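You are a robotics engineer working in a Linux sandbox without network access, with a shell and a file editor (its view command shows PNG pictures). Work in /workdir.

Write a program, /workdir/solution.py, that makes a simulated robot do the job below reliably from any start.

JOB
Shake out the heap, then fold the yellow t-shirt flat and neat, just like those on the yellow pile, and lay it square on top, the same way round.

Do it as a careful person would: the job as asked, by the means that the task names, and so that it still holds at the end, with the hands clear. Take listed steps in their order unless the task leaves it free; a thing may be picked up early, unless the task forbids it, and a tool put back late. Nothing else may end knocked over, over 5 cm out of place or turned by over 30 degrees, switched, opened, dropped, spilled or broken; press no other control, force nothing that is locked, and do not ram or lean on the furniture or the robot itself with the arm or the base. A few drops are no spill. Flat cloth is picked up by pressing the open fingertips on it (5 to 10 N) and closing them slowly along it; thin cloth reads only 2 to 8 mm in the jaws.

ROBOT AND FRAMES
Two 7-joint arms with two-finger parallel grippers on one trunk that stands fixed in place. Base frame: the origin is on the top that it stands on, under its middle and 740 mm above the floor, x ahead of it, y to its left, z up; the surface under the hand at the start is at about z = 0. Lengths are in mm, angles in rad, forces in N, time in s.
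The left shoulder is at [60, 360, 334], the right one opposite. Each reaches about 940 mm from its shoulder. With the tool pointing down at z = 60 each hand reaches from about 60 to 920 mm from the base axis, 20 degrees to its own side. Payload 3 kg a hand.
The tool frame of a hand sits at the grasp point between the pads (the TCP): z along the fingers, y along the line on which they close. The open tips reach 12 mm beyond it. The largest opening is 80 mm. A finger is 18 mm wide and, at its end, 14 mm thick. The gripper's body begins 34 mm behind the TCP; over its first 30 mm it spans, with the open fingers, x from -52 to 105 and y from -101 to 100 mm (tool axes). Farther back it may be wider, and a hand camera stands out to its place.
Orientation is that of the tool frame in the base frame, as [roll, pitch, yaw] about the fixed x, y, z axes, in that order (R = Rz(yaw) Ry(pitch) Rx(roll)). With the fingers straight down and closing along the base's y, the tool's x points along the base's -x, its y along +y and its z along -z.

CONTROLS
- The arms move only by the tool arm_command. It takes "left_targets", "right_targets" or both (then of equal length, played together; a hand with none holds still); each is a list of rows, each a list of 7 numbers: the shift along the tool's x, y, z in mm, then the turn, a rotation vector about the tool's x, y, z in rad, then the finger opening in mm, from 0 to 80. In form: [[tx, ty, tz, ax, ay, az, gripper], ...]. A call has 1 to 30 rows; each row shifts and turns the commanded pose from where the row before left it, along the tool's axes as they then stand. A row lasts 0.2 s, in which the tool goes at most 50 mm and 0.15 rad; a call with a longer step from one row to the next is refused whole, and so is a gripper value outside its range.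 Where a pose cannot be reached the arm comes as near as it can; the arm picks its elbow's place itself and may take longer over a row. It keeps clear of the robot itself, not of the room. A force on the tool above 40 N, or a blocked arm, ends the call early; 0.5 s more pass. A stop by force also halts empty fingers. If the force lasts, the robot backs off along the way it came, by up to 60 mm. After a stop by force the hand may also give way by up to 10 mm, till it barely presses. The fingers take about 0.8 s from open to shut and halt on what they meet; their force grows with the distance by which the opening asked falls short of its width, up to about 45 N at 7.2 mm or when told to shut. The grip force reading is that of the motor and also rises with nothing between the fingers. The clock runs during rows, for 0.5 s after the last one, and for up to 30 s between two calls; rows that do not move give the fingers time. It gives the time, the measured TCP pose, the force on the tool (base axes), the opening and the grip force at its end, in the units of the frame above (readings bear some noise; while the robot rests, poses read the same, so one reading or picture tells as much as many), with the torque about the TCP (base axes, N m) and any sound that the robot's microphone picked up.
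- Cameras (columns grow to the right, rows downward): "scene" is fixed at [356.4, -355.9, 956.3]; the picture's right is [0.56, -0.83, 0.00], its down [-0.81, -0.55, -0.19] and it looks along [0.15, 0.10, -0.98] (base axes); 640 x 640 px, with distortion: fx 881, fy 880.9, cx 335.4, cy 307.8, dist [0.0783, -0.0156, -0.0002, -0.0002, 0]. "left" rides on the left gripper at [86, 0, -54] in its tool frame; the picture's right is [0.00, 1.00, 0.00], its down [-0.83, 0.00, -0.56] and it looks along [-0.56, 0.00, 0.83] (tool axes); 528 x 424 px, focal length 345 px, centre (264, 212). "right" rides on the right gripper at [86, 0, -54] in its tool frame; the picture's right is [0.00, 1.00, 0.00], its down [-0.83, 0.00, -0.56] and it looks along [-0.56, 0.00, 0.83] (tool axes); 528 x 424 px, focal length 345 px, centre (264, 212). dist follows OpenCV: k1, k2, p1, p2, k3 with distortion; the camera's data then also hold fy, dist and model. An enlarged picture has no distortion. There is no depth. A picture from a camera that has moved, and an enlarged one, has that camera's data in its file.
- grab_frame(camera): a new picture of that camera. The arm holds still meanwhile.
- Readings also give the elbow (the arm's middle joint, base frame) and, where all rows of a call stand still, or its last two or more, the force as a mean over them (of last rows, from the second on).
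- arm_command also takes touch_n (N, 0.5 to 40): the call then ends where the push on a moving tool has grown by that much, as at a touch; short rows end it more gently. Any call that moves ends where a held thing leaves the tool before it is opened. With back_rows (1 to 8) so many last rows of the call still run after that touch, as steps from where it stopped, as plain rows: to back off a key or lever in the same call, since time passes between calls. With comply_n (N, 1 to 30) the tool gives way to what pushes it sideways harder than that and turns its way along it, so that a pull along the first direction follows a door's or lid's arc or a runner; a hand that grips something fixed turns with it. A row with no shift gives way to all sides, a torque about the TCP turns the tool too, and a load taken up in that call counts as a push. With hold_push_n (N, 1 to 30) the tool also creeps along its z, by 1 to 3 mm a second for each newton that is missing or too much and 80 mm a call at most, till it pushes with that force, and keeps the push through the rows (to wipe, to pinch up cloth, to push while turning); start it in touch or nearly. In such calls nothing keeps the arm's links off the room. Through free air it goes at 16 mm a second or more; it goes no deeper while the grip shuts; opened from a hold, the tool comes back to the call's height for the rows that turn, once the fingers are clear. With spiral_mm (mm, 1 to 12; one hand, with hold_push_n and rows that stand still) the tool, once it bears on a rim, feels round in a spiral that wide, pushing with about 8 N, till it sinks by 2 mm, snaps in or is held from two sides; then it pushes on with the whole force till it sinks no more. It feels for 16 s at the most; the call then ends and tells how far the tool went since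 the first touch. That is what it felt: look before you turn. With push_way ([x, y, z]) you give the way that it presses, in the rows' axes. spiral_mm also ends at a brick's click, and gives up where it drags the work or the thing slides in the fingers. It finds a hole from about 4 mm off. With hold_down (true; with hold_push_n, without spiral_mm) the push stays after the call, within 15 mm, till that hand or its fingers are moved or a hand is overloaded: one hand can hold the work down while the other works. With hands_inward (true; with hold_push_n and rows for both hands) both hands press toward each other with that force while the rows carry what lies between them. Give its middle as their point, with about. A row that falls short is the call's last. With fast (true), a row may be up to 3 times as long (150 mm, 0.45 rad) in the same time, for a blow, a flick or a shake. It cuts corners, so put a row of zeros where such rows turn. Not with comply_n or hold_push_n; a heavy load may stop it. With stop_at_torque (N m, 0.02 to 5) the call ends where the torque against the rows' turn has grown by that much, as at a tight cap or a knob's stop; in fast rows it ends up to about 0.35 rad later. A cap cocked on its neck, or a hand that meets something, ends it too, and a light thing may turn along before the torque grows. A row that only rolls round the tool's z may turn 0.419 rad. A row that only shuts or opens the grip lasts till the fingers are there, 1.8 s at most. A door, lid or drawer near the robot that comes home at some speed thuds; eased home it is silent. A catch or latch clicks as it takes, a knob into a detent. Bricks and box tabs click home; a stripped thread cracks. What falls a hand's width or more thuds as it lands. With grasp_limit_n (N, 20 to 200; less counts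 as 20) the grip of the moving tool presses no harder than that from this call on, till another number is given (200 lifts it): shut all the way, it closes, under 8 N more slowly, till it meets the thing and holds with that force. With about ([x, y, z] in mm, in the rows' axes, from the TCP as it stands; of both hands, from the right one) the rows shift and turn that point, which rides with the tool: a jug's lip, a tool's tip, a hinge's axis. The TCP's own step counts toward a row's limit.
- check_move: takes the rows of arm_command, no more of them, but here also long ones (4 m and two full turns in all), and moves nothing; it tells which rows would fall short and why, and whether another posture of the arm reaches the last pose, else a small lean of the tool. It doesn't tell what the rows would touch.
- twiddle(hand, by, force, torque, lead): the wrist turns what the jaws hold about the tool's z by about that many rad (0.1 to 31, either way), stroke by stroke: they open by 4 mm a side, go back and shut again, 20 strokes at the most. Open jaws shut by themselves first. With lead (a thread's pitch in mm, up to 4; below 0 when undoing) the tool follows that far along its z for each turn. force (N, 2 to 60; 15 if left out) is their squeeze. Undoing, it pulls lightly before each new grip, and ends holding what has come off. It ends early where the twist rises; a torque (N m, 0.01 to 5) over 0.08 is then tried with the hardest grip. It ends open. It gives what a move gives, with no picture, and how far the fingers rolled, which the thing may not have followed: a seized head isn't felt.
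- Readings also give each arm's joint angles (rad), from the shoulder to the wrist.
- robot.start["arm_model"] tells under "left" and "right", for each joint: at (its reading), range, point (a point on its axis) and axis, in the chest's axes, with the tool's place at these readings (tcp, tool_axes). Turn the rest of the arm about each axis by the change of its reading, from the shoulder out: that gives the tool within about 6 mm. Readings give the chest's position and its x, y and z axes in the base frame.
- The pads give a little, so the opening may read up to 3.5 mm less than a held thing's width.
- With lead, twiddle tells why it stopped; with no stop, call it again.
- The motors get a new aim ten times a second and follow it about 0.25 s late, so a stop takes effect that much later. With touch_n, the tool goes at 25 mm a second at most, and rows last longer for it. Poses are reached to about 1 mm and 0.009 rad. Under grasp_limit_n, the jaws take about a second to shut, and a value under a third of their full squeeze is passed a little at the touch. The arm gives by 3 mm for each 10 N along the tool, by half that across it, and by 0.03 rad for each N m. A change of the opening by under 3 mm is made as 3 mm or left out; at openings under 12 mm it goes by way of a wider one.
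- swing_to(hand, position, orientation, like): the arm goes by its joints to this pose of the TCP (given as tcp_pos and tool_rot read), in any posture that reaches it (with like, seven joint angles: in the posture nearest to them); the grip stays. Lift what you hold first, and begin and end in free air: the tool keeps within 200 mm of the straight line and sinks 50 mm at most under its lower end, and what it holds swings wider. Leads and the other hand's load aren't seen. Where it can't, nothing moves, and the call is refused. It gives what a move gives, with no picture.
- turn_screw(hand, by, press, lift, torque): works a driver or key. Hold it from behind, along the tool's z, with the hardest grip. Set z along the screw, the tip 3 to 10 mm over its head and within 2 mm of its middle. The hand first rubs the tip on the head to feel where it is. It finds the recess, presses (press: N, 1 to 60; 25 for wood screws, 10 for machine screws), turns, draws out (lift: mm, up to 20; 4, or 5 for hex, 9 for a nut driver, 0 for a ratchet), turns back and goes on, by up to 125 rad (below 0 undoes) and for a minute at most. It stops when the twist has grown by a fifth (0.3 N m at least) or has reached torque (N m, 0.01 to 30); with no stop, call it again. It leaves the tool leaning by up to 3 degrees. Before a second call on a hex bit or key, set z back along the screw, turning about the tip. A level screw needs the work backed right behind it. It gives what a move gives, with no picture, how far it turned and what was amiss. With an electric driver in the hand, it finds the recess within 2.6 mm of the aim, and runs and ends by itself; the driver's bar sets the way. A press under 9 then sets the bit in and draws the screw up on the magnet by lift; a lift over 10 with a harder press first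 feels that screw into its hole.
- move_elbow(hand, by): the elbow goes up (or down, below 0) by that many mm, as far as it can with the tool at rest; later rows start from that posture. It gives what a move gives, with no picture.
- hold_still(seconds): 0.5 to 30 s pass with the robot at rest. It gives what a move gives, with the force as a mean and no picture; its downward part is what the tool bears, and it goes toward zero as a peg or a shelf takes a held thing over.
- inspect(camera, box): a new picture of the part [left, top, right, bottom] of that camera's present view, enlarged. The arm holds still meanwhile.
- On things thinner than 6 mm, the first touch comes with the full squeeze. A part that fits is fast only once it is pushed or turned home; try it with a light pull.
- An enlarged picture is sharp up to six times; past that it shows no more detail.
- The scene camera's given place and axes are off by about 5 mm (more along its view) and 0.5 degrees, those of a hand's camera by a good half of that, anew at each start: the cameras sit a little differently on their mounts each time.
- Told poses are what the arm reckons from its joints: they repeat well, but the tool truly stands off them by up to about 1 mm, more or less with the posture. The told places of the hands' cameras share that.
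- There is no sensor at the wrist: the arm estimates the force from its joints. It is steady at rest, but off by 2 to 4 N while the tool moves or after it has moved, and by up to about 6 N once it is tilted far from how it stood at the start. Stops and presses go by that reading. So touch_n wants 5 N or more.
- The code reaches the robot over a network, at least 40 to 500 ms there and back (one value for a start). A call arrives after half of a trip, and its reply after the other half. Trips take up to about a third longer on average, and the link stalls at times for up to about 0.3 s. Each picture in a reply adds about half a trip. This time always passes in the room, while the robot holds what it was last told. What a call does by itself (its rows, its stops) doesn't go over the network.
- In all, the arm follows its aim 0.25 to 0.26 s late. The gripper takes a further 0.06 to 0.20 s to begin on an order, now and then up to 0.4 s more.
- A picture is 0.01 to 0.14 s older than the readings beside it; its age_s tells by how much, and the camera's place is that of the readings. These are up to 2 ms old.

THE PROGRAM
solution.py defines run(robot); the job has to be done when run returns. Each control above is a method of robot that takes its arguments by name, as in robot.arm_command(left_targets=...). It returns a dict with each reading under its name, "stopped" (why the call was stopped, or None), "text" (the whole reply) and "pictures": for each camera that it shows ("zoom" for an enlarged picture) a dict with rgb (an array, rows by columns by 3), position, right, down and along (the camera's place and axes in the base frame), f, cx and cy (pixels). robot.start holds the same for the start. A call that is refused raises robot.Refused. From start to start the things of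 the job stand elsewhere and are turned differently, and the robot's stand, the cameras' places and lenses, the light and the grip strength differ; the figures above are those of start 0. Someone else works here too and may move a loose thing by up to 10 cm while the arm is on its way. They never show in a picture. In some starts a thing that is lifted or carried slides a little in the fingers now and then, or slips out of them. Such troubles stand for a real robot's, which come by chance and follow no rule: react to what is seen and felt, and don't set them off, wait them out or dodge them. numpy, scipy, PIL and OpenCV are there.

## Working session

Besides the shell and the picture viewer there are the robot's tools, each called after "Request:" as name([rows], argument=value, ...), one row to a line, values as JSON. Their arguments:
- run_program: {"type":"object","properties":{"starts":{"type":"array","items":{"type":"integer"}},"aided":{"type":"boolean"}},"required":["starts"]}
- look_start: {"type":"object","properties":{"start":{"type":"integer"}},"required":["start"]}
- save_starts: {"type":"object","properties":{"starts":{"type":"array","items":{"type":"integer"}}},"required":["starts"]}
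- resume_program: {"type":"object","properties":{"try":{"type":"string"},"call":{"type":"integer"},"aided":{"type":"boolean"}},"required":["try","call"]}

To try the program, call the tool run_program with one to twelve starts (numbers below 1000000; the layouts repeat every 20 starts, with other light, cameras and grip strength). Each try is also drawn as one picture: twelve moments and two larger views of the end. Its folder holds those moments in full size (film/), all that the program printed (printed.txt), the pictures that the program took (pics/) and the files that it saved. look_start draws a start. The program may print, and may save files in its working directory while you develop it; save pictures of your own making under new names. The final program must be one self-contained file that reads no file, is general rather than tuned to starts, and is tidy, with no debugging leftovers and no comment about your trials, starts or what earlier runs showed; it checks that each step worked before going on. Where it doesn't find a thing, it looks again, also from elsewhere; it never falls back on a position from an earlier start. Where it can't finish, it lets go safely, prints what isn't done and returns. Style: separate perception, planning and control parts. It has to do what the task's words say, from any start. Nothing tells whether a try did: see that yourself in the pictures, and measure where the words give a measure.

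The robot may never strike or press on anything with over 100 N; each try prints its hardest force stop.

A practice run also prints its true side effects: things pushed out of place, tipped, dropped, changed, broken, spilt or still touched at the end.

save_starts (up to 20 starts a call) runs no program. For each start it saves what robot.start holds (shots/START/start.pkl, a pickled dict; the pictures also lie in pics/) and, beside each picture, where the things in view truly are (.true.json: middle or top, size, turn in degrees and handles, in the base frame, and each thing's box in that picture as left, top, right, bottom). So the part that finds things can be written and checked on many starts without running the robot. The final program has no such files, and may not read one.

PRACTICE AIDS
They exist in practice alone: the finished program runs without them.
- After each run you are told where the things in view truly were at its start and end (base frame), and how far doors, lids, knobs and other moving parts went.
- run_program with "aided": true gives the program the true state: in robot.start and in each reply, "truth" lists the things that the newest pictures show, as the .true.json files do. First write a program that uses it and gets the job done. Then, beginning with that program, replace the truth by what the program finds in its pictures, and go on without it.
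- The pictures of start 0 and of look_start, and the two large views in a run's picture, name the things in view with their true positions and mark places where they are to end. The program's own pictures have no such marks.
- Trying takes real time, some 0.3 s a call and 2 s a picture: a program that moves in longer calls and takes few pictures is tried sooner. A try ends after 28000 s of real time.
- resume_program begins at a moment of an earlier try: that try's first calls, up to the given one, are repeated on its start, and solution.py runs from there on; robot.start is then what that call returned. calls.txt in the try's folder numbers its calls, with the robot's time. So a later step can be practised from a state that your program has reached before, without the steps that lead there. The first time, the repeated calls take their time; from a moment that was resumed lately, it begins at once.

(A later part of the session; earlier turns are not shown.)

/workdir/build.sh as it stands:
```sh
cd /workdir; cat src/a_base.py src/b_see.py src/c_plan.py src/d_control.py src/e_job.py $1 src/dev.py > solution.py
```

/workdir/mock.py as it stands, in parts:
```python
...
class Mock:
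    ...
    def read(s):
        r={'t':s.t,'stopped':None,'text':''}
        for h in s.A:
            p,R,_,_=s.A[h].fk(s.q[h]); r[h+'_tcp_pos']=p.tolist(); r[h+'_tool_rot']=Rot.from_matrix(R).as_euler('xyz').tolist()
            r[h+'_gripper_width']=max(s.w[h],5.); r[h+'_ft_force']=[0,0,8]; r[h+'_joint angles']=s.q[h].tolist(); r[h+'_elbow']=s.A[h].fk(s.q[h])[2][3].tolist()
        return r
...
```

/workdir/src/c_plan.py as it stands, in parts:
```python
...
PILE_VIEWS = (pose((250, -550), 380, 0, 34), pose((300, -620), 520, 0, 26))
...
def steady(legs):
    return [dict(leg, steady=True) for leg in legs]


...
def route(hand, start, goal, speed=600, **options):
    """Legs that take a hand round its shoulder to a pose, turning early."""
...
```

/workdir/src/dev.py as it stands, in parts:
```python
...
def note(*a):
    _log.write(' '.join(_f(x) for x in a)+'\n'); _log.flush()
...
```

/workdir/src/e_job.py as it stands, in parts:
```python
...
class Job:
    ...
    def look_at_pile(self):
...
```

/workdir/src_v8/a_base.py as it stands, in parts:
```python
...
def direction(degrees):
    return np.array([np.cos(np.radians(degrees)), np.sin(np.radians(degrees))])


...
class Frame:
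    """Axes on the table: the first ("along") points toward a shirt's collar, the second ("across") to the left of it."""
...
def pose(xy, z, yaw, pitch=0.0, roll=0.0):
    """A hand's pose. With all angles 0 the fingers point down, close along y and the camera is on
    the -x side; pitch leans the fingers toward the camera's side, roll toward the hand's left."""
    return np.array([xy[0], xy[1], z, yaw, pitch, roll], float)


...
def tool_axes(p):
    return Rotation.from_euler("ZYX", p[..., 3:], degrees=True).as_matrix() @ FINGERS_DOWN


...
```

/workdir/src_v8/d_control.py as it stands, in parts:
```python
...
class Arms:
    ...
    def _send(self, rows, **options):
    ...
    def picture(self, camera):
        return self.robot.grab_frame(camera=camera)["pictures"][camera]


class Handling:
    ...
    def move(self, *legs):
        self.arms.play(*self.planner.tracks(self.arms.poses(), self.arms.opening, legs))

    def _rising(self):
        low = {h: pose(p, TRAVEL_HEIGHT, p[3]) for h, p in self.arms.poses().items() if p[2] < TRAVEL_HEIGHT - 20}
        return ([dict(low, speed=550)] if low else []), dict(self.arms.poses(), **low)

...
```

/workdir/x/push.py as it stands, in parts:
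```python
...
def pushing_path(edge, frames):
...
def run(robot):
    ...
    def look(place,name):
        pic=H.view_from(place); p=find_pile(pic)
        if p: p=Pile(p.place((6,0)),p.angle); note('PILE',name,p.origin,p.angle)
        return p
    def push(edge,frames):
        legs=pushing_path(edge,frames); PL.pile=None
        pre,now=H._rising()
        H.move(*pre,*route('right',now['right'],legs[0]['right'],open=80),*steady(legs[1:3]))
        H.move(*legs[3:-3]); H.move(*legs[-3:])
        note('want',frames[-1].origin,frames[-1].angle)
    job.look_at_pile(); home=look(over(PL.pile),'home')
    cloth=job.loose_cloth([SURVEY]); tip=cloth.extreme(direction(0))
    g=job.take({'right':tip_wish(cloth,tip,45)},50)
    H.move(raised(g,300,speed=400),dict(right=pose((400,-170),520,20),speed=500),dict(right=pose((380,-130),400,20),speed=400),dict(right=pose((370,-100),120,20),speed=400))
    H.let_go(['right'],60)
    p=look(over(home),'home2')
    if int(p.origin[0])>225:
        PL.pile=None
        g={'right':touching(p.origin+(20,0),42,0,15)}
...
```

Request:
run_program(starts=[14,17,1,2,7,12,9,5], aided=true)

```text
start 14: the program ran to its end; ended at 32 s after 15 calls; force stops 1, the hardest at 40 N; side effects: none; picture: runs/030_start14/film.png
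truly, at the start (base frame, mm): yellow t-shirt middle [333.0, -354.0, 35.0], its own corners (two of the hem, then the upper outer ends) [[377.0, -362.0, 1.0], [327.0, -382.0, 2.0], [218.0, -364.0, 1.0], [373.0, -297.0, 1.0]], the middle of its top edge [304.0, -354.0, 56.0], 18% lying open; caddy leaflet middle [624.0, 35.0, 133.0], turned -90.0 degrees; checked cloth middle [545.0, -604.0, 18.0], its own corners [[558.0, -573.0, 1.0], [454.0, -569.0, 37.0], [487.0, -541.0, 25.0], [600.0, -737.0, 6.0]], 30% lying open; folded yellow t-shirt middle [102.0, -556.0, 31.0], turned -87.0 degrees; folded yellow t-shirt middle [114.0, -550.0, 10.0], turned -89.0 degrees
truly, at the end (base frame, mm): yellow t-shirt middle [359.0, -105.0, 37.0], its own corners (two of the hem, then the upper outer ends) [[394.0, -128.0, 2.0], [364.0, -141.0, 2.0], [308.0, -151.0, 1.0], [385.0, -80.0, 1.0]], the middle of its top edge [309.0, -130.0, 39.0], 16% lying open; folded yellow t-shirt middle [116.0, -551.0, 10.0], turned -89.0 degrees; folded yellow t-shirt middle [112.0, -557.0, 31.0], turned -88.0 degrees; caddy leaflet middle [624.0, 35.0, 133.0], turned -90.0 degrees
EXC Setback('stopped in row 4 (right hand): the force on the tool passed its limit at 40 N (the readings are from after the stop); the commanded pose is n

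start 17: the program ran to its end; ended at 32 s after 15 calls; force stops 1, the hardest at 40 N; side effects: none; picture: runs/030_start17/film.png
truly, at the start (base frame, mm): yellow t-shirt middle [311.0, -352.0, 32.0], its own corners (two of the hem, then the upper outer ends) [[316.0, -431.0, 1.0], [307.0, -359.0, 1.0], [409.0, -302.0, 1.0], [234.0, -407.0, 1.0]], the middle of its top edge [333.0, -268.0, 5.0], 20% lying open; caddy leaflet middle [624.0, 35.0, 133.0], turned -90.0 degrees; checked cloth middle [545.0, -604.0, 18.0], its own corners [[558.0, -573.0, 1.0], [454.0, -569.0, 37.0], [487.0, -541.0, 25.0], [600.0, -737.0, 6.0]], 30% lying open
truly, at the end (base frame, mm): yellow t-shirt middle [350.0, -130.0, 33.0], its own corners (two of the hem, then the upper outer ends) [[298.0, -144.0, 1.0], [253.0, -188.0, 2.0], [390.0, -65.0, 10.0], [408.0, -122.0, 12.0]], the middle of its top edge [364.0, -208.0, 5.0], 18% lying open; folded yellow t-shirt middle [113.0, -568.0, 10.0], turned -96.0 degrees; folded yellow t-shirt middle [111.0, -565.0, 31.0], turned -92.0 degrees; caddy leaflet middle [624.0, 35.0, 133.0], turned -90.0 degrees
EXC Setback('stopped in row 3 (right hand): the force on the tool passed its limit at 40 N (the readings are from after the stop); the commanded pose is n

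start 1: the program ran to its end; ended at 38 s after 22 calls; force stops 1, the hardest at 40 N; side effects: none; picture: runs/030_start1/film.png
truly, at the start (base frame, mm): yellow t-shirt middle [307.0, -355.0, 35.0], its own corners (two of the hem, then the upper outer ends) [[263.0, -348.0, 1.0], [313.0, -328.0, 2.0], [423.0, -345.0, 1.0], [268.0, -413.0, 1.0]], the middle of its top edge [337.0, -355.0, 56.0], 18% lying open; caddy leaflet middle [624.0, 35.0, 133.0], turned -90.0 degrees; checked cloth middle [545.0, -604.0, 18.0], its own corners [[558.0, -573.0, 1.0], [454.0, -569.0, 37.0], [487.0, -541.0, 25.0], [600.0, -737.0, 6.0]], 30% lying open; folded yellow t-shirt middle [241.0, -606.0, 31.0], turned -86.0 degrees; folded yellow t-shirt middle [254.0, -600.0, 10.0], turned -89.0 degrees
truly, at the end (base frame, mm): yellow t-shirt middle [362.0, -127.0, 35.0], its own corners (two of the hem, then the upper outer ends) [[363.0, -93.0, 1.0], [414.0, -92.0, 2.0], [389.0, -32.0, 2.0], [340.0, -162.0, 1.0]], the middle of its top edge [375.0, -82.0, 25.0], 18% lying open; folded yellow t-shirt middle [251.0, -601.0, 10.0], turned -90.0 degrees; folded yellow t-shirt middle [252.0, -603.0, 31.0], turned -90.0 degrees; caddy leaflet middle [624.0, 35.0, 133.0], turned -90.0 degrees
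EXC Setback('stopped in row 4 (right hand): the force on the tool passed its limit at 40 N (the readings are from after the stop); the commanded pose is n

start 2: the program ran to its end; ended at 42 s after 22 calls; force stops 2, the hardest at 40 N; side effects: none; picture: runs/030_start2/film.png
truly, at the start (base frame, mm): yellow t-shirt middle [311.0, -352.0, 32.0], its own corners (two of the hem, then the upper outer ends) [[316.0, -431.0, 1.0], [307.0, -359.0, 1.0], [409.0, -302.0, 1.0], [234.0, -407.0, 1.0]], the middle of its top edge [333.0, -268.0, 5.0], 20% lying open; caddy leaflet middle [624.0, 35.0, 133.0], turned -90.0 degrees; folded yellow t-shirt middle [252.0, -580.0, 31.0], turned -83.0 degrees; folded yellow t-shirt middle [264.0, -570.0, 10.0], turned -86.0 degrees
truly, at the end (base frame, mm): yellow t-shirt middle [348.0, -124.0, 42.0], its own corners (two of the hem, then the upper outer ends) [[319.0, -156.0, 2.0], [280.0, -180.0, 3.0], [390.0, -97.0, 37.0], [422.0, -93.0, 10.0]], the middle of its top edge [323.0, -185.0, 34.0], 14% lying open; folded yellow t-shirt middle [267.0, -571.0, 10.0], turned -86.0 degrees; folded yellow t-shirt middle [264.0, -579.0, 31.0], turned -85.0 degrees; caddy leaflet middle [624.0, 35.0, 133.0], turned -90.0 degrees
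EXC Setback('stopped in row 4 (right hand): the force on the tool passed its limit at 40 N (the readings are from after the stop); the commanded pose is n

start 7: the program ran to its end; ended at 34 s after 15 calls; force stops 1, the hardest at 40 N; side effects: none; picture: runs/030_start7/film.png
truly, at the start (base frame, mm): yellow t-shirt middle [329.0, -358.0, 32.0], its own corners (two of the hem, then the upper outer ends) [[325.0, -279.0, 1.0], [334.0, -351.0, 1.0], [231.0, -407.0, 1.0], [406.0, -303.0, 1.0]], the middle of its top edge [307.0, -442.0, 5.0], 20% lying open; caddy leaflet middle [624.0, 35.0, 133.0], turned -90.0 degrees; checked cloth middle [545.0, -604.0, 18.0], its own corners [[558.0, -573.0, 1.0], [454.0, -569.0, 37.0], [487.0, -541.0, 25.0], [600.0, -737.0, 6.0]], 30% lying open
truly, at the end (base frame, mm): yellow t-shirt middle [335.0, -111.0, 40.0], its own corners (two of the hem, then the upper outer ends) [[385.0, -163.0, 2.0], [311.0, -60.0, 1.0], [370.0, -102.0, 4.0], [394.0, -91.0, 57.0]], the middle of its top edge [379.0, -148.0, 25.0], 15% lying open; folded yellow t-shirt middle [217.0, -581.0, 10.0], turned -100.0 degrees; folded yellow t-shirt middle [218.0, -574.0, 31.0], turned -96.0 degrees; caddy leaflet middle [624.0, 35.0, 133.0], turned -90.0 degrees
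EXC Setback('stopped in row 4 (right hand): the force on the tool passed its limit at 40 N (the readings are from after the stop); the commanded pose is n

start 12: the program ran to its end; ended at 30 s after 16 calls; force stops 1, the hardest at 40 N; side effects: none; picture: runs/030_start12/film.png
truly, at the start (base frame, mm): yellow t-shirt middle [333.0, -354.0, 35.0], its own corners (two of the hem, then the upper outer ends) [[377.0, -362.0, 1.0], [327.0, -382.0, 2.0], [218.0, -364.0, 1.0], [373.0, -297.0, 1.0]], the middle of its top edge [304.0, -354.0, 56.0], 18% lying open; caddy leaflet middle [624.0, 35.0, 133.0], turned -90.0 degrees; checked cloth middle [545.0, -604.0, 18.0], its own corners [[558.0, -573.0, 1.0], [454.0, -569.0, 37.0], [487.0, -541.0, 25.0], [600.0, -737.0, 6.0]], 30% lying open; folded yellow t-shirt middle [181.0, -586.0, 31.0], turned -78.0 degrees; folded yellow t-shirt middle [191.0, -574.0, 10.0], turned -80.0 degrees
truly, at the end (base frame, mm): yellow t-shirt middle [371.0, -89.0, 39.0], its own corners (two of the hem, then the upper outer ends) [[407.0, -110.0, 11.0], [347.0, -139.0, 2.0], [359.0, -94.0, 1.0], [341.0, -108.0, 4.0]], the middle of its top edge [410.0, -43.0, 3.0], 15% lying open; folded yellow t-shirt middle [202.0, -572.0, 10.0], turned -81.0 degrees; folded yellow t-shirt middle [205.0, -583.0, 31.0], turned -79.0 degrees; caddy leaflet middle [624.0, 35.0, 133.0], turned -90.0 degrees
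EXC Setback('stopped in row 4 (right hand): the force on the tool passed its limit at 40 N (the readings are from after the stop); the commanded pose is n

start 9: the program ran to its end; ended at 34 s after 16 calls; force stops 1, the hardest at 40 N; side effects: none; picture: runs/030_start9/film.png
truly, at the start (base frame, mm): yellow t-shirt middle [329.0, -358.0, 32.0], its own corners (two of the hem, then the upper outer ends) [[325.0, -279.0, 1.0], [334.0, -351.0, 1.0], [231.0, -407.0, 1.0], [406.0, -303.0, 1.0]], the middle of its top edge [307.0, -442.0, 5.0], 20% lying open; caddy leaflet middle [624.0, 35.0, 133.0], turned -90.0 degrees; folded yellow t-shirt middle [219.0, -573.0, 31.0], turned -98.0 degrees; checked cloth middle [545.0, -604.0, 18.0], its own corners [[558.0, -573.0, 1.0], [454.0, -569.0, 37.0], [487.0, -541.0, 25.0], [600.0, -737.0, 6.0]], 30% lying open; folded yellow t-shirt middle [229.0, -576.0, 10.0], turned -101.0 degrees
truly, at the end (base frame, mm): yellow t-shirt middle [324.0, -113.0, 33.0], its own corners (two of the hem, then the upper outer ends) [[386.0, -123.0, 2.0], [287.0, -97.0, 1.0], [343.0, -116.0, 3.0], [385.0, -57.0, 15.0]], the middle of its top edge [383.0, -138.0, 32.0], 18% lying open; folded yellow t-shirt middle [238.0, -573.0, 10.0], turned -99.0 degrees; folded yellow t-shirt middle [235.0, -566.0, 31.0], turned -95.0 degrees; caddy leaflet middle [624.0, 35.0, 133.0], turned -90.0 degrees; checked cloth middle [545.0, -604.0, 18.0], its own corners [[558.0, -573.0, 1.0], [454.0, -569.0, 37.0], [487.0, -541.0, 25.0], [600.0, -737.0, 6.0]], 30% lying open
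EXC Setback('stopped in row 4 (right hand): the force on the tool passed its limit at 40 N (the readings are from after the stop); the commanded pose is n

start 5: the program ran to its end; ended at 48 s after 23 calls; force stops 1, the hardest at 40 N; side effects: none; picture: runs/030_start5/film.png
truly, at the start (base frame, mm): yellow t-shirt middle [307.0, -355.0, 35.0], its own corners (two of the hem, then the upper outer ends) [[263.0, -348.0, 1.0], [313.0, -328.0, 2.0], [423.0, -345.0, 1.0], [268.0, -413.0, 1.0]], the middle of its top edge [337.0, -355.0, 56.0], 18% lying open; caddy leaflet middle [624.0, 35.0, 133.0], turned -90.0 degrees; folded yellow t-shirt middle [251.0, -597.0, 31.0], turned -90.0 degrees; checked cloth middle [545.0, -604.0, 18.0], its own corners [[558.0, -573.0, 1.0], [454.0, -569.0, 37.0], [487.0, -541.0, 25.0], [600.0, -737.0, 6.0]], 30% lying open; folded yellow t-shirt middle [261.0, -594.0, 10.0], turned -93.0 degrees
truly, at the end (base frame, mm): yellow t-shirt middle [345.0, -123.0, 42.0], its own corners (two of the hem, then the upper outer ends) [[342.0, -58.0, 3.0], [376.0, -194.0, 7.0], [411.0, -57.0, 42.0], [302.0, -112.0, 7.0]], the middle of its top edge [331.0, -86.0, 33.0], 15% lying open; folded yellow t-shirt middle [258.0, -594.0, 10.0], turned -93.0 degrees; folded yellow t-shirt middle [256.0, -594.0, 31.0], turned -91.0 degrees; caddy leaflet middle [624.0, 35.0, 133.0], turned -90.0 degrees
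EXC Setback('stopped in row 4 (right hand): the force on the tool passed its limit at 40 N (the readings are from after the stop); the commanded pose is n
```

```bash
cd /workdir; for s in 14 1 2 5 12; do echo == $s; grep -v "  plan\| TRUE right\|^pile\|grips" runs/030_start$s/log.txt | sed -n '/home2/,$p' | cut -c1-260 | head -24; done; tail -3 runs/030_start12/calls.txt | cut -c1-900
```

```text
== 14
PILE home2 [104 -553] 3.43
 #14 t=30.5/301  r[-40 -582 23] w79.9 F[1, 0, 2] q3=-0.6 e[24 -524 614] 
 #15 t=31.8/303  r[-9.40 -579 23] w79.9 F[2, 0, 1] q3=-0.6 e[35 -518 619] stopped in row 4 (right hand): the force on the tool passed its limit at 40 N (the readings are from after the
EXC f.arms.opening, legs))
    ~~~~~~~~~~~~~~^^^^^^^^^^^^^^^^^^^^^^^^^^^^^^^^^^^^^^^^^^^^^^^^^^^^^^^^^^^^^^^^^^
  File "solution.py", line 792, in play
    self._send({h: r.tolist() for h, r in rows.items()}, **({"fast": True} if fast else {}))
    ~~~~~~~~~~^^^^^^^^^^^^^^^^^^^^^^^^^^^^^^^^^^^^^^^^^^^^^^^^^^^^^^^^^^^^^^^^^^^^^^^^^^^^^^
  File "solution.py", line 778, in _send
    raise Setback(self.readings["stopped"])
<run_path>.Setback: stopped in row 4 (right hand): the force on the tool passed its limit at 40 N (the readings are from after the stop); the commanded pose is now the measured one

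== 1
PILE home2 [246 -608] 4.31
 #14 t=24.3/214  r[268 -608 62] w80.0 F[0, 0, 0] q3=-0.2 e[142 -442 640] 
 #15 t=25.9/218 PUSH r[266 -607 53] w80.0 F[1, 2, 8] q3=-0.2 e[150 -448 635] 
 #16 t=27.5/223 PUSH r[265 -608 50] w80.0 F[1, 1, 10] q3=-0.2 e[152 -450 634] 
 #17 t=28.6/227 PUSH r[236 -608 52] w80.0 F[3, 2, 16] q3=-0.3 e[138 -450 638] 
 #18 t=29.8/229  r[234 -607 110] w80.0 F[1, -1, 1] q3=-0.3 e[85 -405 657] 
 #19 t=31.8/233  r[331 -608 381] w80.0 F[0, -2, 2] q3=-0.0 e[56 -358 661] 
   TRUEPILE [[[227 -607 31] 3.00 0] [[242 -601 10.00] 0.00 0]]
PILE dragged [234 -609] 3.61
 #21 t=36.2/240  r[89 -638 22] w80.0 F[1, -2, 0] q3=-0.5 e[95 -522 616] 
 #22 t=37.5/243  r[129 -627 25] w80.0 F[0, -1, 2] q3=-0.4 e[107 -509 621] stopped in row 4 (right hand): the force on the tool passed its limit at 40 N (the readings are from after the
EXC f.arms.opening, legs))
    ~~~~~~~~~~~~~~^^^^^^^^^^^^^^^^^^^^^^^^^^^^^^^^^^^^^^^^^^^^^^^^^^^^^^^^^^^^^^^^^^
  File "solution.py", line 792, in play
    self._send({h: r.tolist() for h, r in rows.items()}, **({"fast": True} if fast else {}))
    ~~~~~~~~~~^^^^^^^^^^^^^^^^^^^^^^^^^^^^^^^^^^^^^^^^^^^^^^^^^^^^^^^^^^^^^^^^^^^^^^^^^^^^^^
  File "solution.py", line 778, in _send
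    raise Setback(self.readings["stopped"])
<run_path>.Setback: stopped in row 4 (right hand): the force on the tool passed its limit at 40 N (the readings are from after the stop); the commanded pose is now the measured one

== 2
PILE home2 [257 -577] 7.23
 #14 t=26.8/258  r[280 -577 62] w79.4 F[2, 0, 1] q3=-0.7 e[156 -415 641] 
 #15 t=28.8/262 PUSH r[278 -578 53] w79.4 F[0, 1, 1] q3=-0.7 e[169 -416 637] 
 #16 t=30.5/267 PUSH r[276 -578 50] w79.4 F[0, 2, 8] q3=-0.7 e[173 -416 635] 
 #17 t=31.9/270 PUSH r[257 -579 52] w79.4 F[0, 2, 2] q3=-0.7 e[159 -419 639] stopped in row 3 (right hand): the force on the tool passed its limit at 40 N (the readings are from after the
SB stopped in row 3 (right hand): the force on the tool passed its limit at 40 N (the readings are from after the stop); the commanded pose is now the measured one
 #18 t=33.1/274  r[256 -578 111] w79.4 F[1, 0, 1] q3=-0.8 e[68 -418 655] 
 #19 t=35.2/278  r[342 -577 381] w79.4 F[1, 0, 2] q3=-0.2 e[42 -372 660] 
   TRUEPILE [[[243 -580 31] 7.00 0] [[258 -571 10.00] 4.00 0]]
PILE dragged [250 -578] 7.49
 #21 t=40.0/285  r[108 -618 22] w79.4 F[-1, 0, 0] q3=-0.8 e[145 -512 610] 
 #22 t=41.4/287  r[141 -609 24] w79.4 F[0, 0, 0] q3=-0.7 e[149 -497 617] stopped in row 4 (right hand): the force on the tool passed its limit at 40 N (the readings are from after the
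EXC f.arms.opening, legs))
    ~~~~~~~~~~~~~~^^^^^^^^^^^^^^^^^^^^^^^^^^^^^^^^^^^^^^^^^^^^^^^^^^^^^^^^^^^^^^^^^^
  File "solution.py", line 792, in play
    self._send({h: r.tolist() for h, r in rows.items()}, **({"fast": True} if fast else {}))
    ~~~~~~~~~~^^^^^^^^^^^^^^^^^^^^^^^^^^^^^^^^^^^^^^^^^^^^^^^^^^^^^^^^^^^^^^^^^^^^^^^^^^^^^^
  File "solution.py", line 778, in _send
    raise Setback(self.readings["stopped"])
<run_path>.Setback: stopped in row 4 (right hand): the force on the tool passed its limit at 40 N (the readings are from after the stop); the commanded pose is now the measured one

== 5
PILE home2 [254 -594] 0.04
 #15 t=33.0/314  r[275 -594 62] w79.4 F[-2, -1, 2] q3=-0.5 e[150 -429 640] 
 #16 t=34.8/318 PUSH r[274 -594 54] w79.4 F[0, -1, 2] q3=-0.5 e[161 -433 636] 
 #17 t=36.6/323 PUSH r[273 -594 51] w79.4 F[-2, -2, 2] q3=-0.5 e[163 -434 635] 
 #18 t=37.9/327 PUSH r[243 -595 52] w79.4 F[3, 0, 6] q3=-0.5 e[148 -436 639] 
 #19 t=39.1/330  r[241 -594 109] w79.4 F[-2, -1, 2] q3=-0.5 e[78 -410 656] 
 #20 t=41.2/333  r[340 -594 381] w79.4 F[-2, -1, 1] q3=-0.1 e[52 -366 660] 
   TRUEPILE [[[239 -597 31] -1.00 0] [[254 -595 10.00] -3.00 0]]
PILE dragged [243 -594] -0.73
 #22 t=46.5/339  r[96 -615 23] w79.4 F[-1, 3, 2] q3=-0.7 e[126 -512 616] 
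 #23 t=47.9/342  r[131 -610 23] w79.4 F[-1, 2, 1] q3=-0.7 e[136 -502 618] stopped in row 4 (right hand): the force on the tool passed its limit at 40 N (the readings are from after the
EXC f.arms.opening, legs))
    ~~~~~~~~~~~~~~^^^^^^^^^^^^^^^^^^^^^^^^^^^^^^^^^^^^^^^^^^^^^^^^^^^^^^^^^^^^^^^^^^
  File "solution.py", line 792, in play
    self._send({h: r.tolist() for h, r in rows.items()}, **({"fast": True} if fast else {}))
    ~~~~~~~~~~^^^^^^^^^^^^^^^^^^^^^^^^^^^^^^^^^^^^^^^^^^^^^^^^^^^^^^^^^^^^^^^^^^^^^^^^^^^^^^
  File "solution.py", line 778, in _send
    raise Setback(self.readings["stopped"])
<run_path>.Setback: stopped in row 4 (right hand): the force on the tool passed its limit at 40 N (the readings are from after the stop); the commanded pose is now the measured one

== 12
PILE home2 [189 -586] 12.39
 #15 t=28.0/251  r[50 -639 23] w80.0 F[-2, 0, 0] q3=-0.8 e[119 -537 602] 
 #16 t=29.4/254  r[85 -629 25] w80.0 F[-2, -1, 1] q3=-0.7 e[123 -520 612] stopped in row 4 (right hand): the force on the tool passed its limit at 40 N (the readings are from after the
EXC f.arms.opening, legs))
    ~~~~~~~~~~~~~~^^^^^^^^^^^^^^^^^^^^^^^^^^^^^^^^^^^^^^^^^^^^^^^^^^^^^^^^^^^^^^^^^^
  File "solution.py", line 792, in play
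    self._send({h: r.tolist() for h, r in rows.items()}, **({"fast": True} if fast else {}))
    ~~~~~~~~~~^^^^^^^^^^^^^^^^^^^^^^^^^^^^^^^^^^^^^^^^^^^^^^^^^^^^^^^^^^^^^^^^^^^^^^^^^^^^^^
  File "solution.py", line 778, in _send
    raise Setback(self.readings["stopped"])
<run_path>.Setback: stopped in row 4 (right hand): the force on the tool passed its limit at 40 N (the readings are from after the stop); the commanded pose is now the measured one

14 23.5 s grab_frame
15 28.0 s arm_command
16 29.4 s arm_command
```

View /workdir/runs/030_start12/film.png

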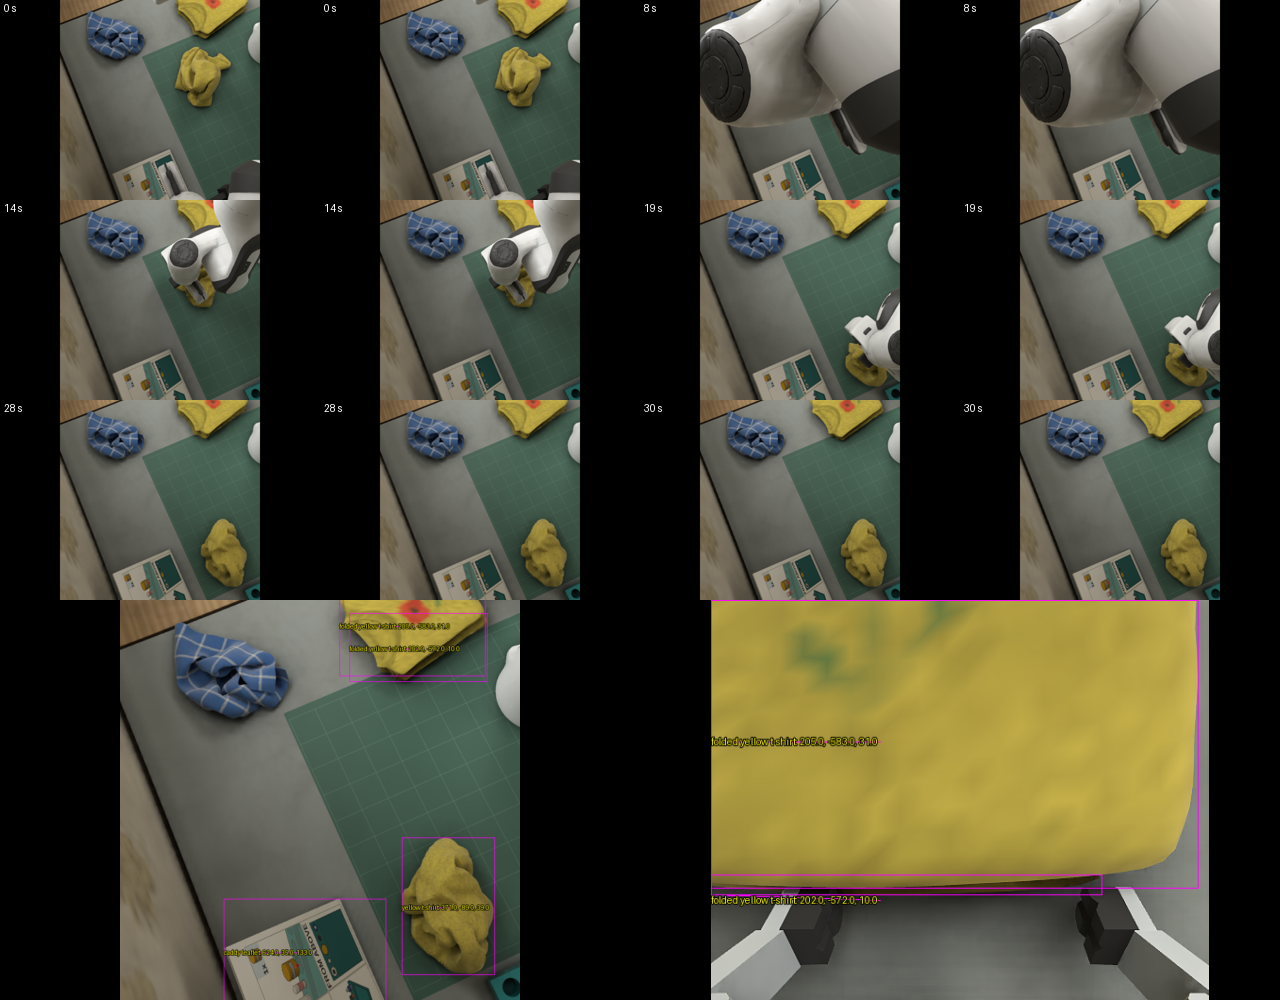

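```bash
cd /workdir; python3 - <<'E'
s=open('x/push.py').read()
s=s[:s.index('    job.look_at_pile(); home')]+'''    p=look(PILE_VIEWS[0],'home'); PL.pile=None
    x=p.origin[0]
    edge,way=((0,108,-20,35),0) if x<150 else ((180,125,0,13),180) if x>235 else ((90,92,10,30),90) if x>200 else ((180,125,0,30),180)
    legs=pushing_path(edge,[Frame(p.origin,p.angle)]*2)
    pre,now=H._rising()
    H.move(*pre,*route('right',now['right'],legs[0]['right'],open=80),*steady(legs[1:3]))
    def go(step,n,**o):
        v=tool_axes(A.pose('right')).T@[*(step*direction(p.angle+way)),0]
        note('GO',step,n,o)
        try: A._send({'right':[[*v,0,0,0,80]]*n},**o)
        except Setback as e: pass
        note('   ',A.readings['text'][:400].replace('\\n',' | ') if A.readings['stopped'] else '', A.readings['right_wrist_torque'])
    go(3,12,touch_n=5.); go(3,6,touch_n=5.); go(3,6,touch_n=10.); A.picture('right'); go(1,10); go(3,6); A.picture('right'); go(6,3); go(10,2); A.picture('right')
'''
open('x/push2.py','w').write(s)
E
sh build.sh x/push2.py
```

```text
(no output)
```

Request:
run_program(starts=[16,1,3,13], aided=true)

```text
start 16: the program ran to its end; ended at 19 s after 13 calls; force stops 2, the hardest at 40 N; side effects: tee pile was pushed out of place; tee pile is still touched; picture: runs/031_start16/film.png
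truly, at the start (base frame, mm): yellow t-shirt middle [333.0, -354.0, 35.0], its own corners (two of the hem, then the upper outer ends) [[377.0, -362.0, 1.0], [327.0, -382.0, 2.0], [218.0, -364.0, 1.0], [373.0, -297.0, 1.0]], the middle of its top edge [304.0, -354.0, 56.0], 18% lying open; caddy leaflet middle [624.0, 35.0, 133.0], turned -90.0 degrees; checked cloth middle [545.0, -604.0, 18.0], its own corners [[558.0, -573.0, 1.0], [454.0, -569.0, 37.0], [487.0, -541.0, 25.0], [600.0, -737.0, 6.0]], 30% lying open; folded yellow t-shirt middle [115.0, -586.0, 31.0], turned -82.0 degrees; folded yellow t-shirt middle [126.0, -576.0, 10.0], turned -84.0 degrees
truly, at the end (base frame, mm): yellow t-shirt middle [333.0, -354.0, 35.0], its own corners (two of the hem, then the upper outer ends) [[377.0, -362.0, 1.0], [327.0, -382.0, 2.0], [218.0, -364.0, 1.0], [373.0, -297.0, 1.0]], the middle of its top edge [304.0, -354.0, 56.0], 18% lying open; folded yellow t-shirt middle [185.0, -569.0, 10.0], turned -85.0 degrees; folded yellow t-shirt middle [192.0, -578.0, 31.0], turned -84.0 degrees; caddy leaflet middle [624.0, 35.0, 133.0], turned -90.0 degrees

start 1: the program ran to its end; ended at 19 s after 13 calls; force stops 0; side effects: tee pile was pushed out of place; picture: runs/031_start1/film.png
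truly, at the start (base frame, mm): yellow t-shirt middle [307.0, -355.0, 35.0], its own corners (two of the hem, then the upper outer ends) [[263.0, -348.0, 1.0], [313.0, -328.0, 2.0], [423.0, -345.0, 1.0], [268.0, -413.0, 1.0]], the middle of its top edge [337.0, -355.0, 56.0], 18% lying open; caddy leaflet middle [624.0, 35.0, 133.0], turned -90.0 degrees; checked cloth middle [545.0, -604.0, 18.0], its own corners [[558.0, -573.0, 1.0], [454.0, -569.0, 37.0], [487.0, -541.0, 25.0], [600.0, -737.0, 6.0]], 30% lying open; folded yellow t-shirt middle [241.0, -606.0, 31.0], turned -86.0 degrees; folded yellow t-shirt middle [254.0, -600.0, 10.0], turned -89.0 degrees
truly, at the end (base frame, mm): yellow t-shirt middle [307.0, -355.0, 35.0], its own corners (two of the hem, then the upper outer ends) [[263.0, -348.0, 1.0], [313.0, -328.0, 2.0], [423.0, -345.0, 1.0], [268.0, -413.0, 1.0]], the middle of its top edge [337.0, -355.0, 56.0], 18% lying open; folded yellow t-shirt middle [126.0, -616.0, 31.0], turned -84.0 degrees; caddy leaflet middle [624.0, 35.0, 133.0], turned -90.0 degrees

start 3: the program ran to its end; ended at 20 s after 13 calls; force stops 0; side effects: tee pile was pushed out of place; tee pile is still touched; tee pile is still touched; picture: runs/031_start3/film.png
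truly, at the start (base frame, mm): yellow t-shirt middle [329.0, -358.0, 32.0], its own corners (two of the hem, then the upper outer ends) [[325.0, -279.0, 1.0], [334.0, -351.0, 1.0], [231.0, -407.0, 1.0], [406.0, -303.0, 1.0]], the middle of its top edge [307.0, -442.0, 5.0], 20% lying open; caddy leaflet middle [624.0, 35.0, 133.0], turned -90.0 degrees; folded yellow t-shirt middle [220.0, -592.0, 31.0], turned -90.0 degrees; folded yellow t-shirt middle [230.0, -589.0, 10.0], turned -92.0 degrees; checked cloth middle [545.0, -604.0, 18.0], its own corners [[558.0, -573.0, 1.0], [454.0, -569.0, 37.0], [487.0, -541.0, 25.0], [600.0, -737.0, 6.0]], 30% lying open
truly, at the end (base frame, mm): yellow t-shirt middle [335.0, -341.0, 31.0], its own corners (two of the hem, then the upper outer ends) [[330.0, -271.0, 1.0], [337.0, -342.0, 2.0], [234.0, -384.0, 1.0], [409.0, -298.0, 1.0]], the middle of its top edge [306.0, -400.0, 6.0], 18% lying open; folded yellow t-shirt middle [221.0, -502.0, 31.0], turned -86.0 degrees; folded yellow t-shirt middle [229.0, -497.0, 10.0], turned -88.0 degrees; checked cloth middle [545.0, -604.0, 18.0], its own corners [[558.0, -573.0, 1.0], [454.0, -569.0, 37.0], [487.0, -541.0, 25.0], [600.0, -737.0, 6.0]], 30% lying open; caddy leaflet middle [624.0, 35.0, 133.0], turned -90.0 degrees

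start 13: the program ran to its end; ended at 18 s after 13 calls; force stops 0; side effects: tee pile was pushed out of place; tee pile is still touched; picture: runs/031_start13/film.png
truly, at the start (base frame, mm): yellow t-shirt middle [333.0, -354.0, 35.0], its own corners (two of the hem, then the upper outer ends) [[377.0, -362.0, 1.0], [327.0, -382.0, 2.0], [218.0, -364.0, 1.0], [373.0, -297.0, 1.0]], the middle of its top edge [303.0, -354.0, 56.0], 18% lying open; caddy leaflet middle [624.0, 35.0, 133.0], turned -90.0 degrees; folded yellow t-shirt middle [181.0, -582.0, 31.0], turned -84.0 degrees; folded yellow t-shirt middle [192.0, -573.0, 10.0], turned -86.0 degrees; checked cloth middle [545.0, -604.0, 18.0], its own corners [[558.0, -573.0, 1.0], [454.0, -569.0, 37.0], [487.0, -541.0, 25.0], [600.0, -737.0, 6.0]], 30% lying open
truly, at the end (base frame, mm): yellow t-shirt middle [333.0, -354.0, 35.0], its own corners (two of the hem, then the upper outer ends) [[377.0, -362.0, 1.0], [327.0, -382.0, 2.0], [218.0, -364.0, 1.0], [373.0, -297.0, 1.0]], the middle of its top edge [303.0, -354.0, 56.0], 18% lying open; folded yellow t-shirt middle [101.0, -583.0, 10.0], turned -84.0 degrees; folded yellow t-shirt middle [89.0, -594.0, 31.0], turned -81.0 degrees; checked cloth middle [545.0, -604.0, 18.0], its own corners [[558.0, -573.0, 1.0], [454.0, -569.0, 37.0], [487.0, -541.0, 25.0], [600.0, -737.0, 6.0]], 30% lying open; caddy leaflet middle [624.0, 35.0, 133.0], turned -90.0 degrees
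```

```bash
cd /workdir; for s in 16 1 3 13; do echo == $s; grep -v "  plan\| TRUE right\|^pile\|grips" runs/031_start$s/log.txt | cut -c1-200 ; done
```

```text
== 16
16:58:54
 #1 t=2.1/2  l[479 229 420] w80.0 F[0, 0, 0] q3=-0.0 e[23 377 658] r[250 -550 380] w80.0 F[2, 2, 0] q3=-0.0 e[-33 -307 643] 
   TRUEPILE [[[115 -586 31] 8.00 0] [[126 -576 10.00] 6.00 0]]
PILE home [123 -587] 8.48
 #3 t=6.7/9  r[-7.50 -626 22] w80.0 F[-3, -2, 1] q3=-0.6 e[52 -537 609] 
GO 3 12 {touch_n:5.00}
 #4 t=8.8/12  r[8.80 -624 23] w80.0 F[-2, -1, 0] q3=-0.6 e[57 -532 612] stopped in row 7 (right hand): the force on the tool changed by as much as was asked; the commanded pose now l
    t: 8.8 | left_tcp_pos: [479.1, 229.4, 419.4] | left_tool_rot: [3.138, 0.002, 2.62] | left_ft_force: [1.5, 0.5, 1.0] | left_wrist_torque: [-0.13, 0.18, 0.2] | left_gripper_width: 80.0 | left_grip_f
GO 3 6 {touch_n:5.00}
 #5 t=10.0/15  r[11.60 -624 23] w80.0 F[-2, -2, 0] q3=-0.6 e[58 -531 612] stopped in row 3 (right hand): the force on the tool changed by as much as was asked; the commanded pose now l
    t: 10.0 | left_tcp_pos: [479.1, 229.4, 419.4] | left_tool_rot: [3.138, 0.002, 2.62] | left_ft_force: [1.5, 0.5, 1.0] | left_wrist_torque: [-0.13, 0.19, 0.21] | left_gripper_width: 80.0 | left_grip
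GO 3 6 {touch_n:10.00}
 #6 t=11.4/18  r[16.50 -623 23] w80.0 F[-2, -1, 0] q3=-0.5 e[60 -530 613] stopped in row 4 (right hand): the force on the tool changed by as much as was asked; the commanded pose now l
    t: 11.4 | left_tcp_pos: [479.1, 229.5, 419.4] | left_tool_rot: [3.14, 0.002, 2.62] | left_ft_force: [1.5, 0.5, 1.1] | left_wrist_torque: [-0.13, 0.19, 0.2] | left_gripper_width: 80.0 | left_grip_f
   TRUEPILE [[[138 -575 10.00] 5.00 0] [[137 -584 31] 6.00 0]]
GO 1 10 {}
 #8 t=14.3/24  r[24 -622 24] w80.0 F[-7, -1, 8] q3=-0.5 e[61 -527 614] 
     [0.35 -0.38 -0.06]
GO 3 6 {}
 #9 t=16.1/29  r[42 -619 25] w80.0 F[-8, -2, 10] q3=-0.5 e[67 -523 617] 
     [0.39 -0.23 0.05]
   TRUEPILE [[[161 -573 10.00] 5.00 0] [[162 -582 31] 6.00 0]]
GO 6 3 {}
 #11 t=17.6/33  r[56 -617 26] w80.0 F[-3, -1, 2] q3=-0.5 e[71 -518 620] stopped in row 3 (right hand): the force on the tool passed its limit at 40 N (the readings are from after the
    t: 17.6 | left_tcp_pos: [479.1, 229.5, 419.4] | left_tool_rot: [3.14, 0.002, 2.62] | left_ft_force: [1.4, 0.7, 1.1] | left_wrist_torque: [-0.14, 0.18, 0.2] | left_gripper_width: 80.0 | left_grip_f
GO 10 2 {}
 #12 t=18.9/36  r[70 -614 28] w80.0 F[-3, -2, 3] q3=-0.5 e[75 -512 623] stopped in row 2 (right hand): the force on the tool passed its limit at 40 N (the readings are from after the
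    t: 18.9 | left_tcp_pos: [479.1, 229.4, 419.4] | left_tool_rot: [3.14, 0.002, 2.62] | left_ft_force: [1.6, 0.8, 0.2] | left_wrist_torque: [-0.14, 0.17, 0.19] | left_gripper_width: 80.0 | left_grip_
   TRUEPILE [[[185 -569 10.00] 5.00 0] [[192 -578 31] 6.00 0]]
== 1
16:58:52
 #1 t=2.0/2  l[480 230 420] w80.0 F[0, 0, 1] q3=-0.1 e[25 381 658] r[250 -550 381] w80.0 F[0, 0, 0] q3=-0.0 e[-36 -311 642] 
   TRUEPILE [[[241 -606 31] 4.00 0] [[254 -600 10.00] 1.00 0]]
PILE home [243 -606] 4.05
 #3 t=5.1/7  r[394 -596 23] w80.0 F[2, -1, 1] q3=-0.2 e[231 -452 597] 
GO 3 12 {touch_n:5.00}
 #4 t=8.1/12  r[357 -598 22] w80.0 F[2, -1, 0] q3=-0.2 e[218 -453 604] 
     [0.22 0.09 -0.05]
GO 3 6 {touch_n:5.00}
 #5 t=9.9/17  r[340 -600 22] w80.0 F[1, -1, 0] q3=-0.2 e[212 -454 607] 
     [0.32 -0.02 0.02]
GO 3 6 {touch_n:10.00}
 #6 t=11.7/21  r[322 -601 22] w80.0 F[2, 0, 0] q3=-0.2 e[206 -455 610] 
     [0.25 0.04 -0.07]
   TRUEPILE [[[203 -602 10.00] 4.00 0] [[191 -611 31] 6.00 0]]
GO 1 10 {}
 #8 t=14.3/27  r[312 -601 22] w80.0 F[0, 0, 0] q3=-0.3 e[203 -456 611] 
     [0.24 0.07 -0.11]
GO 3 6 {}
 #9 t=16.2/31  r[294 -603 22] w80.0 F[2, -1, 1] q3=-0.3 e[197 -457 614] 
     [0.19 0.09 -0.05]
   TRUEPILE [[[175 -604 10.00] 4.00 0] [[163 -613 31] 6.00 0]]
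GO 6 3 {}
 #11 t=17.5/34  r[276 -604 22] w80.0 F[2, 0, 0] q3=-0.3 e[192 -459 616] 
     [0.10 0.06 -0.06]
GO 10 2 {}
 #12 t=18.5/37  r[257 -606 22] w80.0 F[2, -2, 1] q3=-0.4 e[186 -460 618] 
     [0.35 -0.04 0.01]
   TRUEPILE [[[137 -607 10.00] 4.00 0] [[126 -616 31] 6.00 0]]
== 3
16:58:51
 #1 t=2.2/2  l[480 230 420] w80.0 F[0, 0, 1] q3=-0.1 e[25 381 658] r[250 -550 380] w80.0 F[0, 0, 0] q3=-0.4 e[-69 -380 634] 
   TRUEPILE [[[220 -592 31] 0.00 0] [[230 -589 10.00] -2.00 0]]
PILE home [224 -594] 0.20
 #3 t=6.4/10  r[214 -713 23] w80.0 F[0, 2, 2] q3=-0.6 e[224 -517 568] 
GO 3 12 {touch_n:5.00}
 #4 t=9.0/13  r[214 -687 24] w80.0 F[-1, 1, -1] q3=-0.6 e[220 -506 579] stopped in row 10 (right hand): the force on the tool changed by as much as was asked; the commanded pose now 
    t: 9.0 | left_tcp_pos: [480.1, 229.6, 419.5] | left_tool_rot: [3.14, 0.0, 2.616] | left_ft_force: [-0.1, 0.4, -1.2] | left_wrist_torque: [-0.11, -0.1, -0.17] | left_gripper_width: 80.0 | left_grip
GO 3 6 {touch_n:5.00}
 #5 t=10.8/18  r[214 -677 24] w80.0 F[1, 0, -2] q3=-0.6 e[217 -502 583] stopped in row 6 (right hand): the force on the tool changed by as much as was asked; the commanded pose now l
    t: 10.8 | left_tcp_pos: [480.1, 229.6, 419.5] | left_tool_rot: [3.14, 0.0, 2.616] | left_ft_force: [-0.2, 0.4, -1.2] | left_wrist_torque: [-0.13, -0.11, -0.13] | left_gripper_width: 80.0 | left_gr
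GO 3 6 {touch_n:10.00}
 #6 t=12.6/23  r[214 -659 24] w80.0 F[-1, -1, 3] q3=-0.6 e[213 -494 589] 
     [-0.07 -0.45 -0.14]
   TRUEPILE [[[217 -556 31] 2.00 0] [[229 -555 10.00] 1.00 0]]
GO 1 10 {}
 #8 t=15.3/42  r[215 -649 24] w79.8 F[-1, -1, 3] q3=-0.6 e[211 -490 593] 
     [-0.19 -0.22 -0.11]
GO 3 6 {}
 #9 t=17.1/60  r[214 -632 25] w79.8 F[0, -3, 6] q3=-0.6 e[207 -483 598] 
     [-0.10 -0.45 -0.08]
   TRUEPILE [[[216 -529 31] 2.00 0] [[229 -529 10.00] 2.00 0]]
GO 6 3 {}
 #11 t=18.5/75  r[215 -616 26] w79.8 F[2, -6, 0] q3=-0.6 e[202 -476 604] 
     [-0.20 -0.49 0.15]
GO 10 2 {}
 #12 t=19.5/85  r[216 -600 28] w79.4 F[5, -13, 15] q3=-0.6 e[196 -468 610] 
     [-0.08 -0.24 0.58]
   TRUEPILE [[[221 -502 30] 4.00 3] [[229 -497 10.00] 2.00 0]]
== 13
16:58:52
 #1 t=2.6/2  l[480 229 420] w80.2 F[-3, -1, 1] q3=-0.0 e[23 376 658] r[250 -550 380] w80.2 F[-1, -2, 0] q3=0.1 e[-24 -292 642] 
   TRUEPILE [[[181 -582 31] 6.00 0] [[192 -573 10.00] 4.00 0]]
PILE home [186 -576] 6.50
 #3 t=5.5/6  r[336 -559 22] w80.2 F[0, -1, 1] q3=0.1 e[217 -462 601] 
GO 3 12 {touch_n:5.00}
 #4 t=8.4/12  r[301 -563 24] w80.2 F[2, 1, 2] q3=0.0 e[203 -461 609] 
     [0.09 0.34 0.10]
GO 3 6 {touch_n:5.00}
 #5 t=9.6/14  r[298 -563 23] w80.2 F[1, -1, 1] q3=0.0 e[203 -461 610] stopped in row 3 (right hand): the force on the tool changed by as much as was asked; the commanded pose now l
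    t: 9.6 | left_tcp_pos: [480.2, 229.4, 419.5] | left_tool_rot: [-3.141, 0.002, 2.622] | left_ft_force: [-2.7, -1.5, 0.4] | left_wrist_torque: [0.14, -0.31, 0.04] | left_gripper_width: 80.2 | left_g
GO 3 6 {touch_n:10.00}
 #6 t=11.3/18  r[282 -565 24] w80.2 F[2, 0, 5] q3=-0.0 e[196 -461 613] 
     [0.19 0.14 -0.08]
   TRUEPILE [[[164 -576 10.00] 6.00 0] [[153 -586 31] 9.00 0]]
GO 1 10 {}
 #8 t=14.1/26  r[272 -567 24] w80.2 F[4, 0, 8] q3=-0.0 e[192 -461 615] 
     [0.30 0.12 -0.03]
GO 3 6 {}
 #9 t=15.9/29  r[254 -568 25] w80.2 F[5, -1, 7] q3=-0.1 e[185 -461 618] 
     [0.07 0.38 0.03]
   TRUEPILE [[[137 -579 10.00] 6.00 0] [[126 -590 31] 9.00 0]]
GO 6 3 {}
 #11 t=17.2/34  r[237 -570 25] w80.2 F[6, 1, 7] q3=-0.1 e[179 -462 621] 
     [-0.08 0.38 0.03]
GO 10 2 {}
 #12 t=18.2/37  r[218 -573 26] w79.8 F[6, -1, 11] q3=-0.1 e[171 -463 623] 
     [0.41 0.19 0.07]
   TRUEPILE [[[101 -583 10.00] 6.00 0] [[89 -594 31] 9.00 0]]
```

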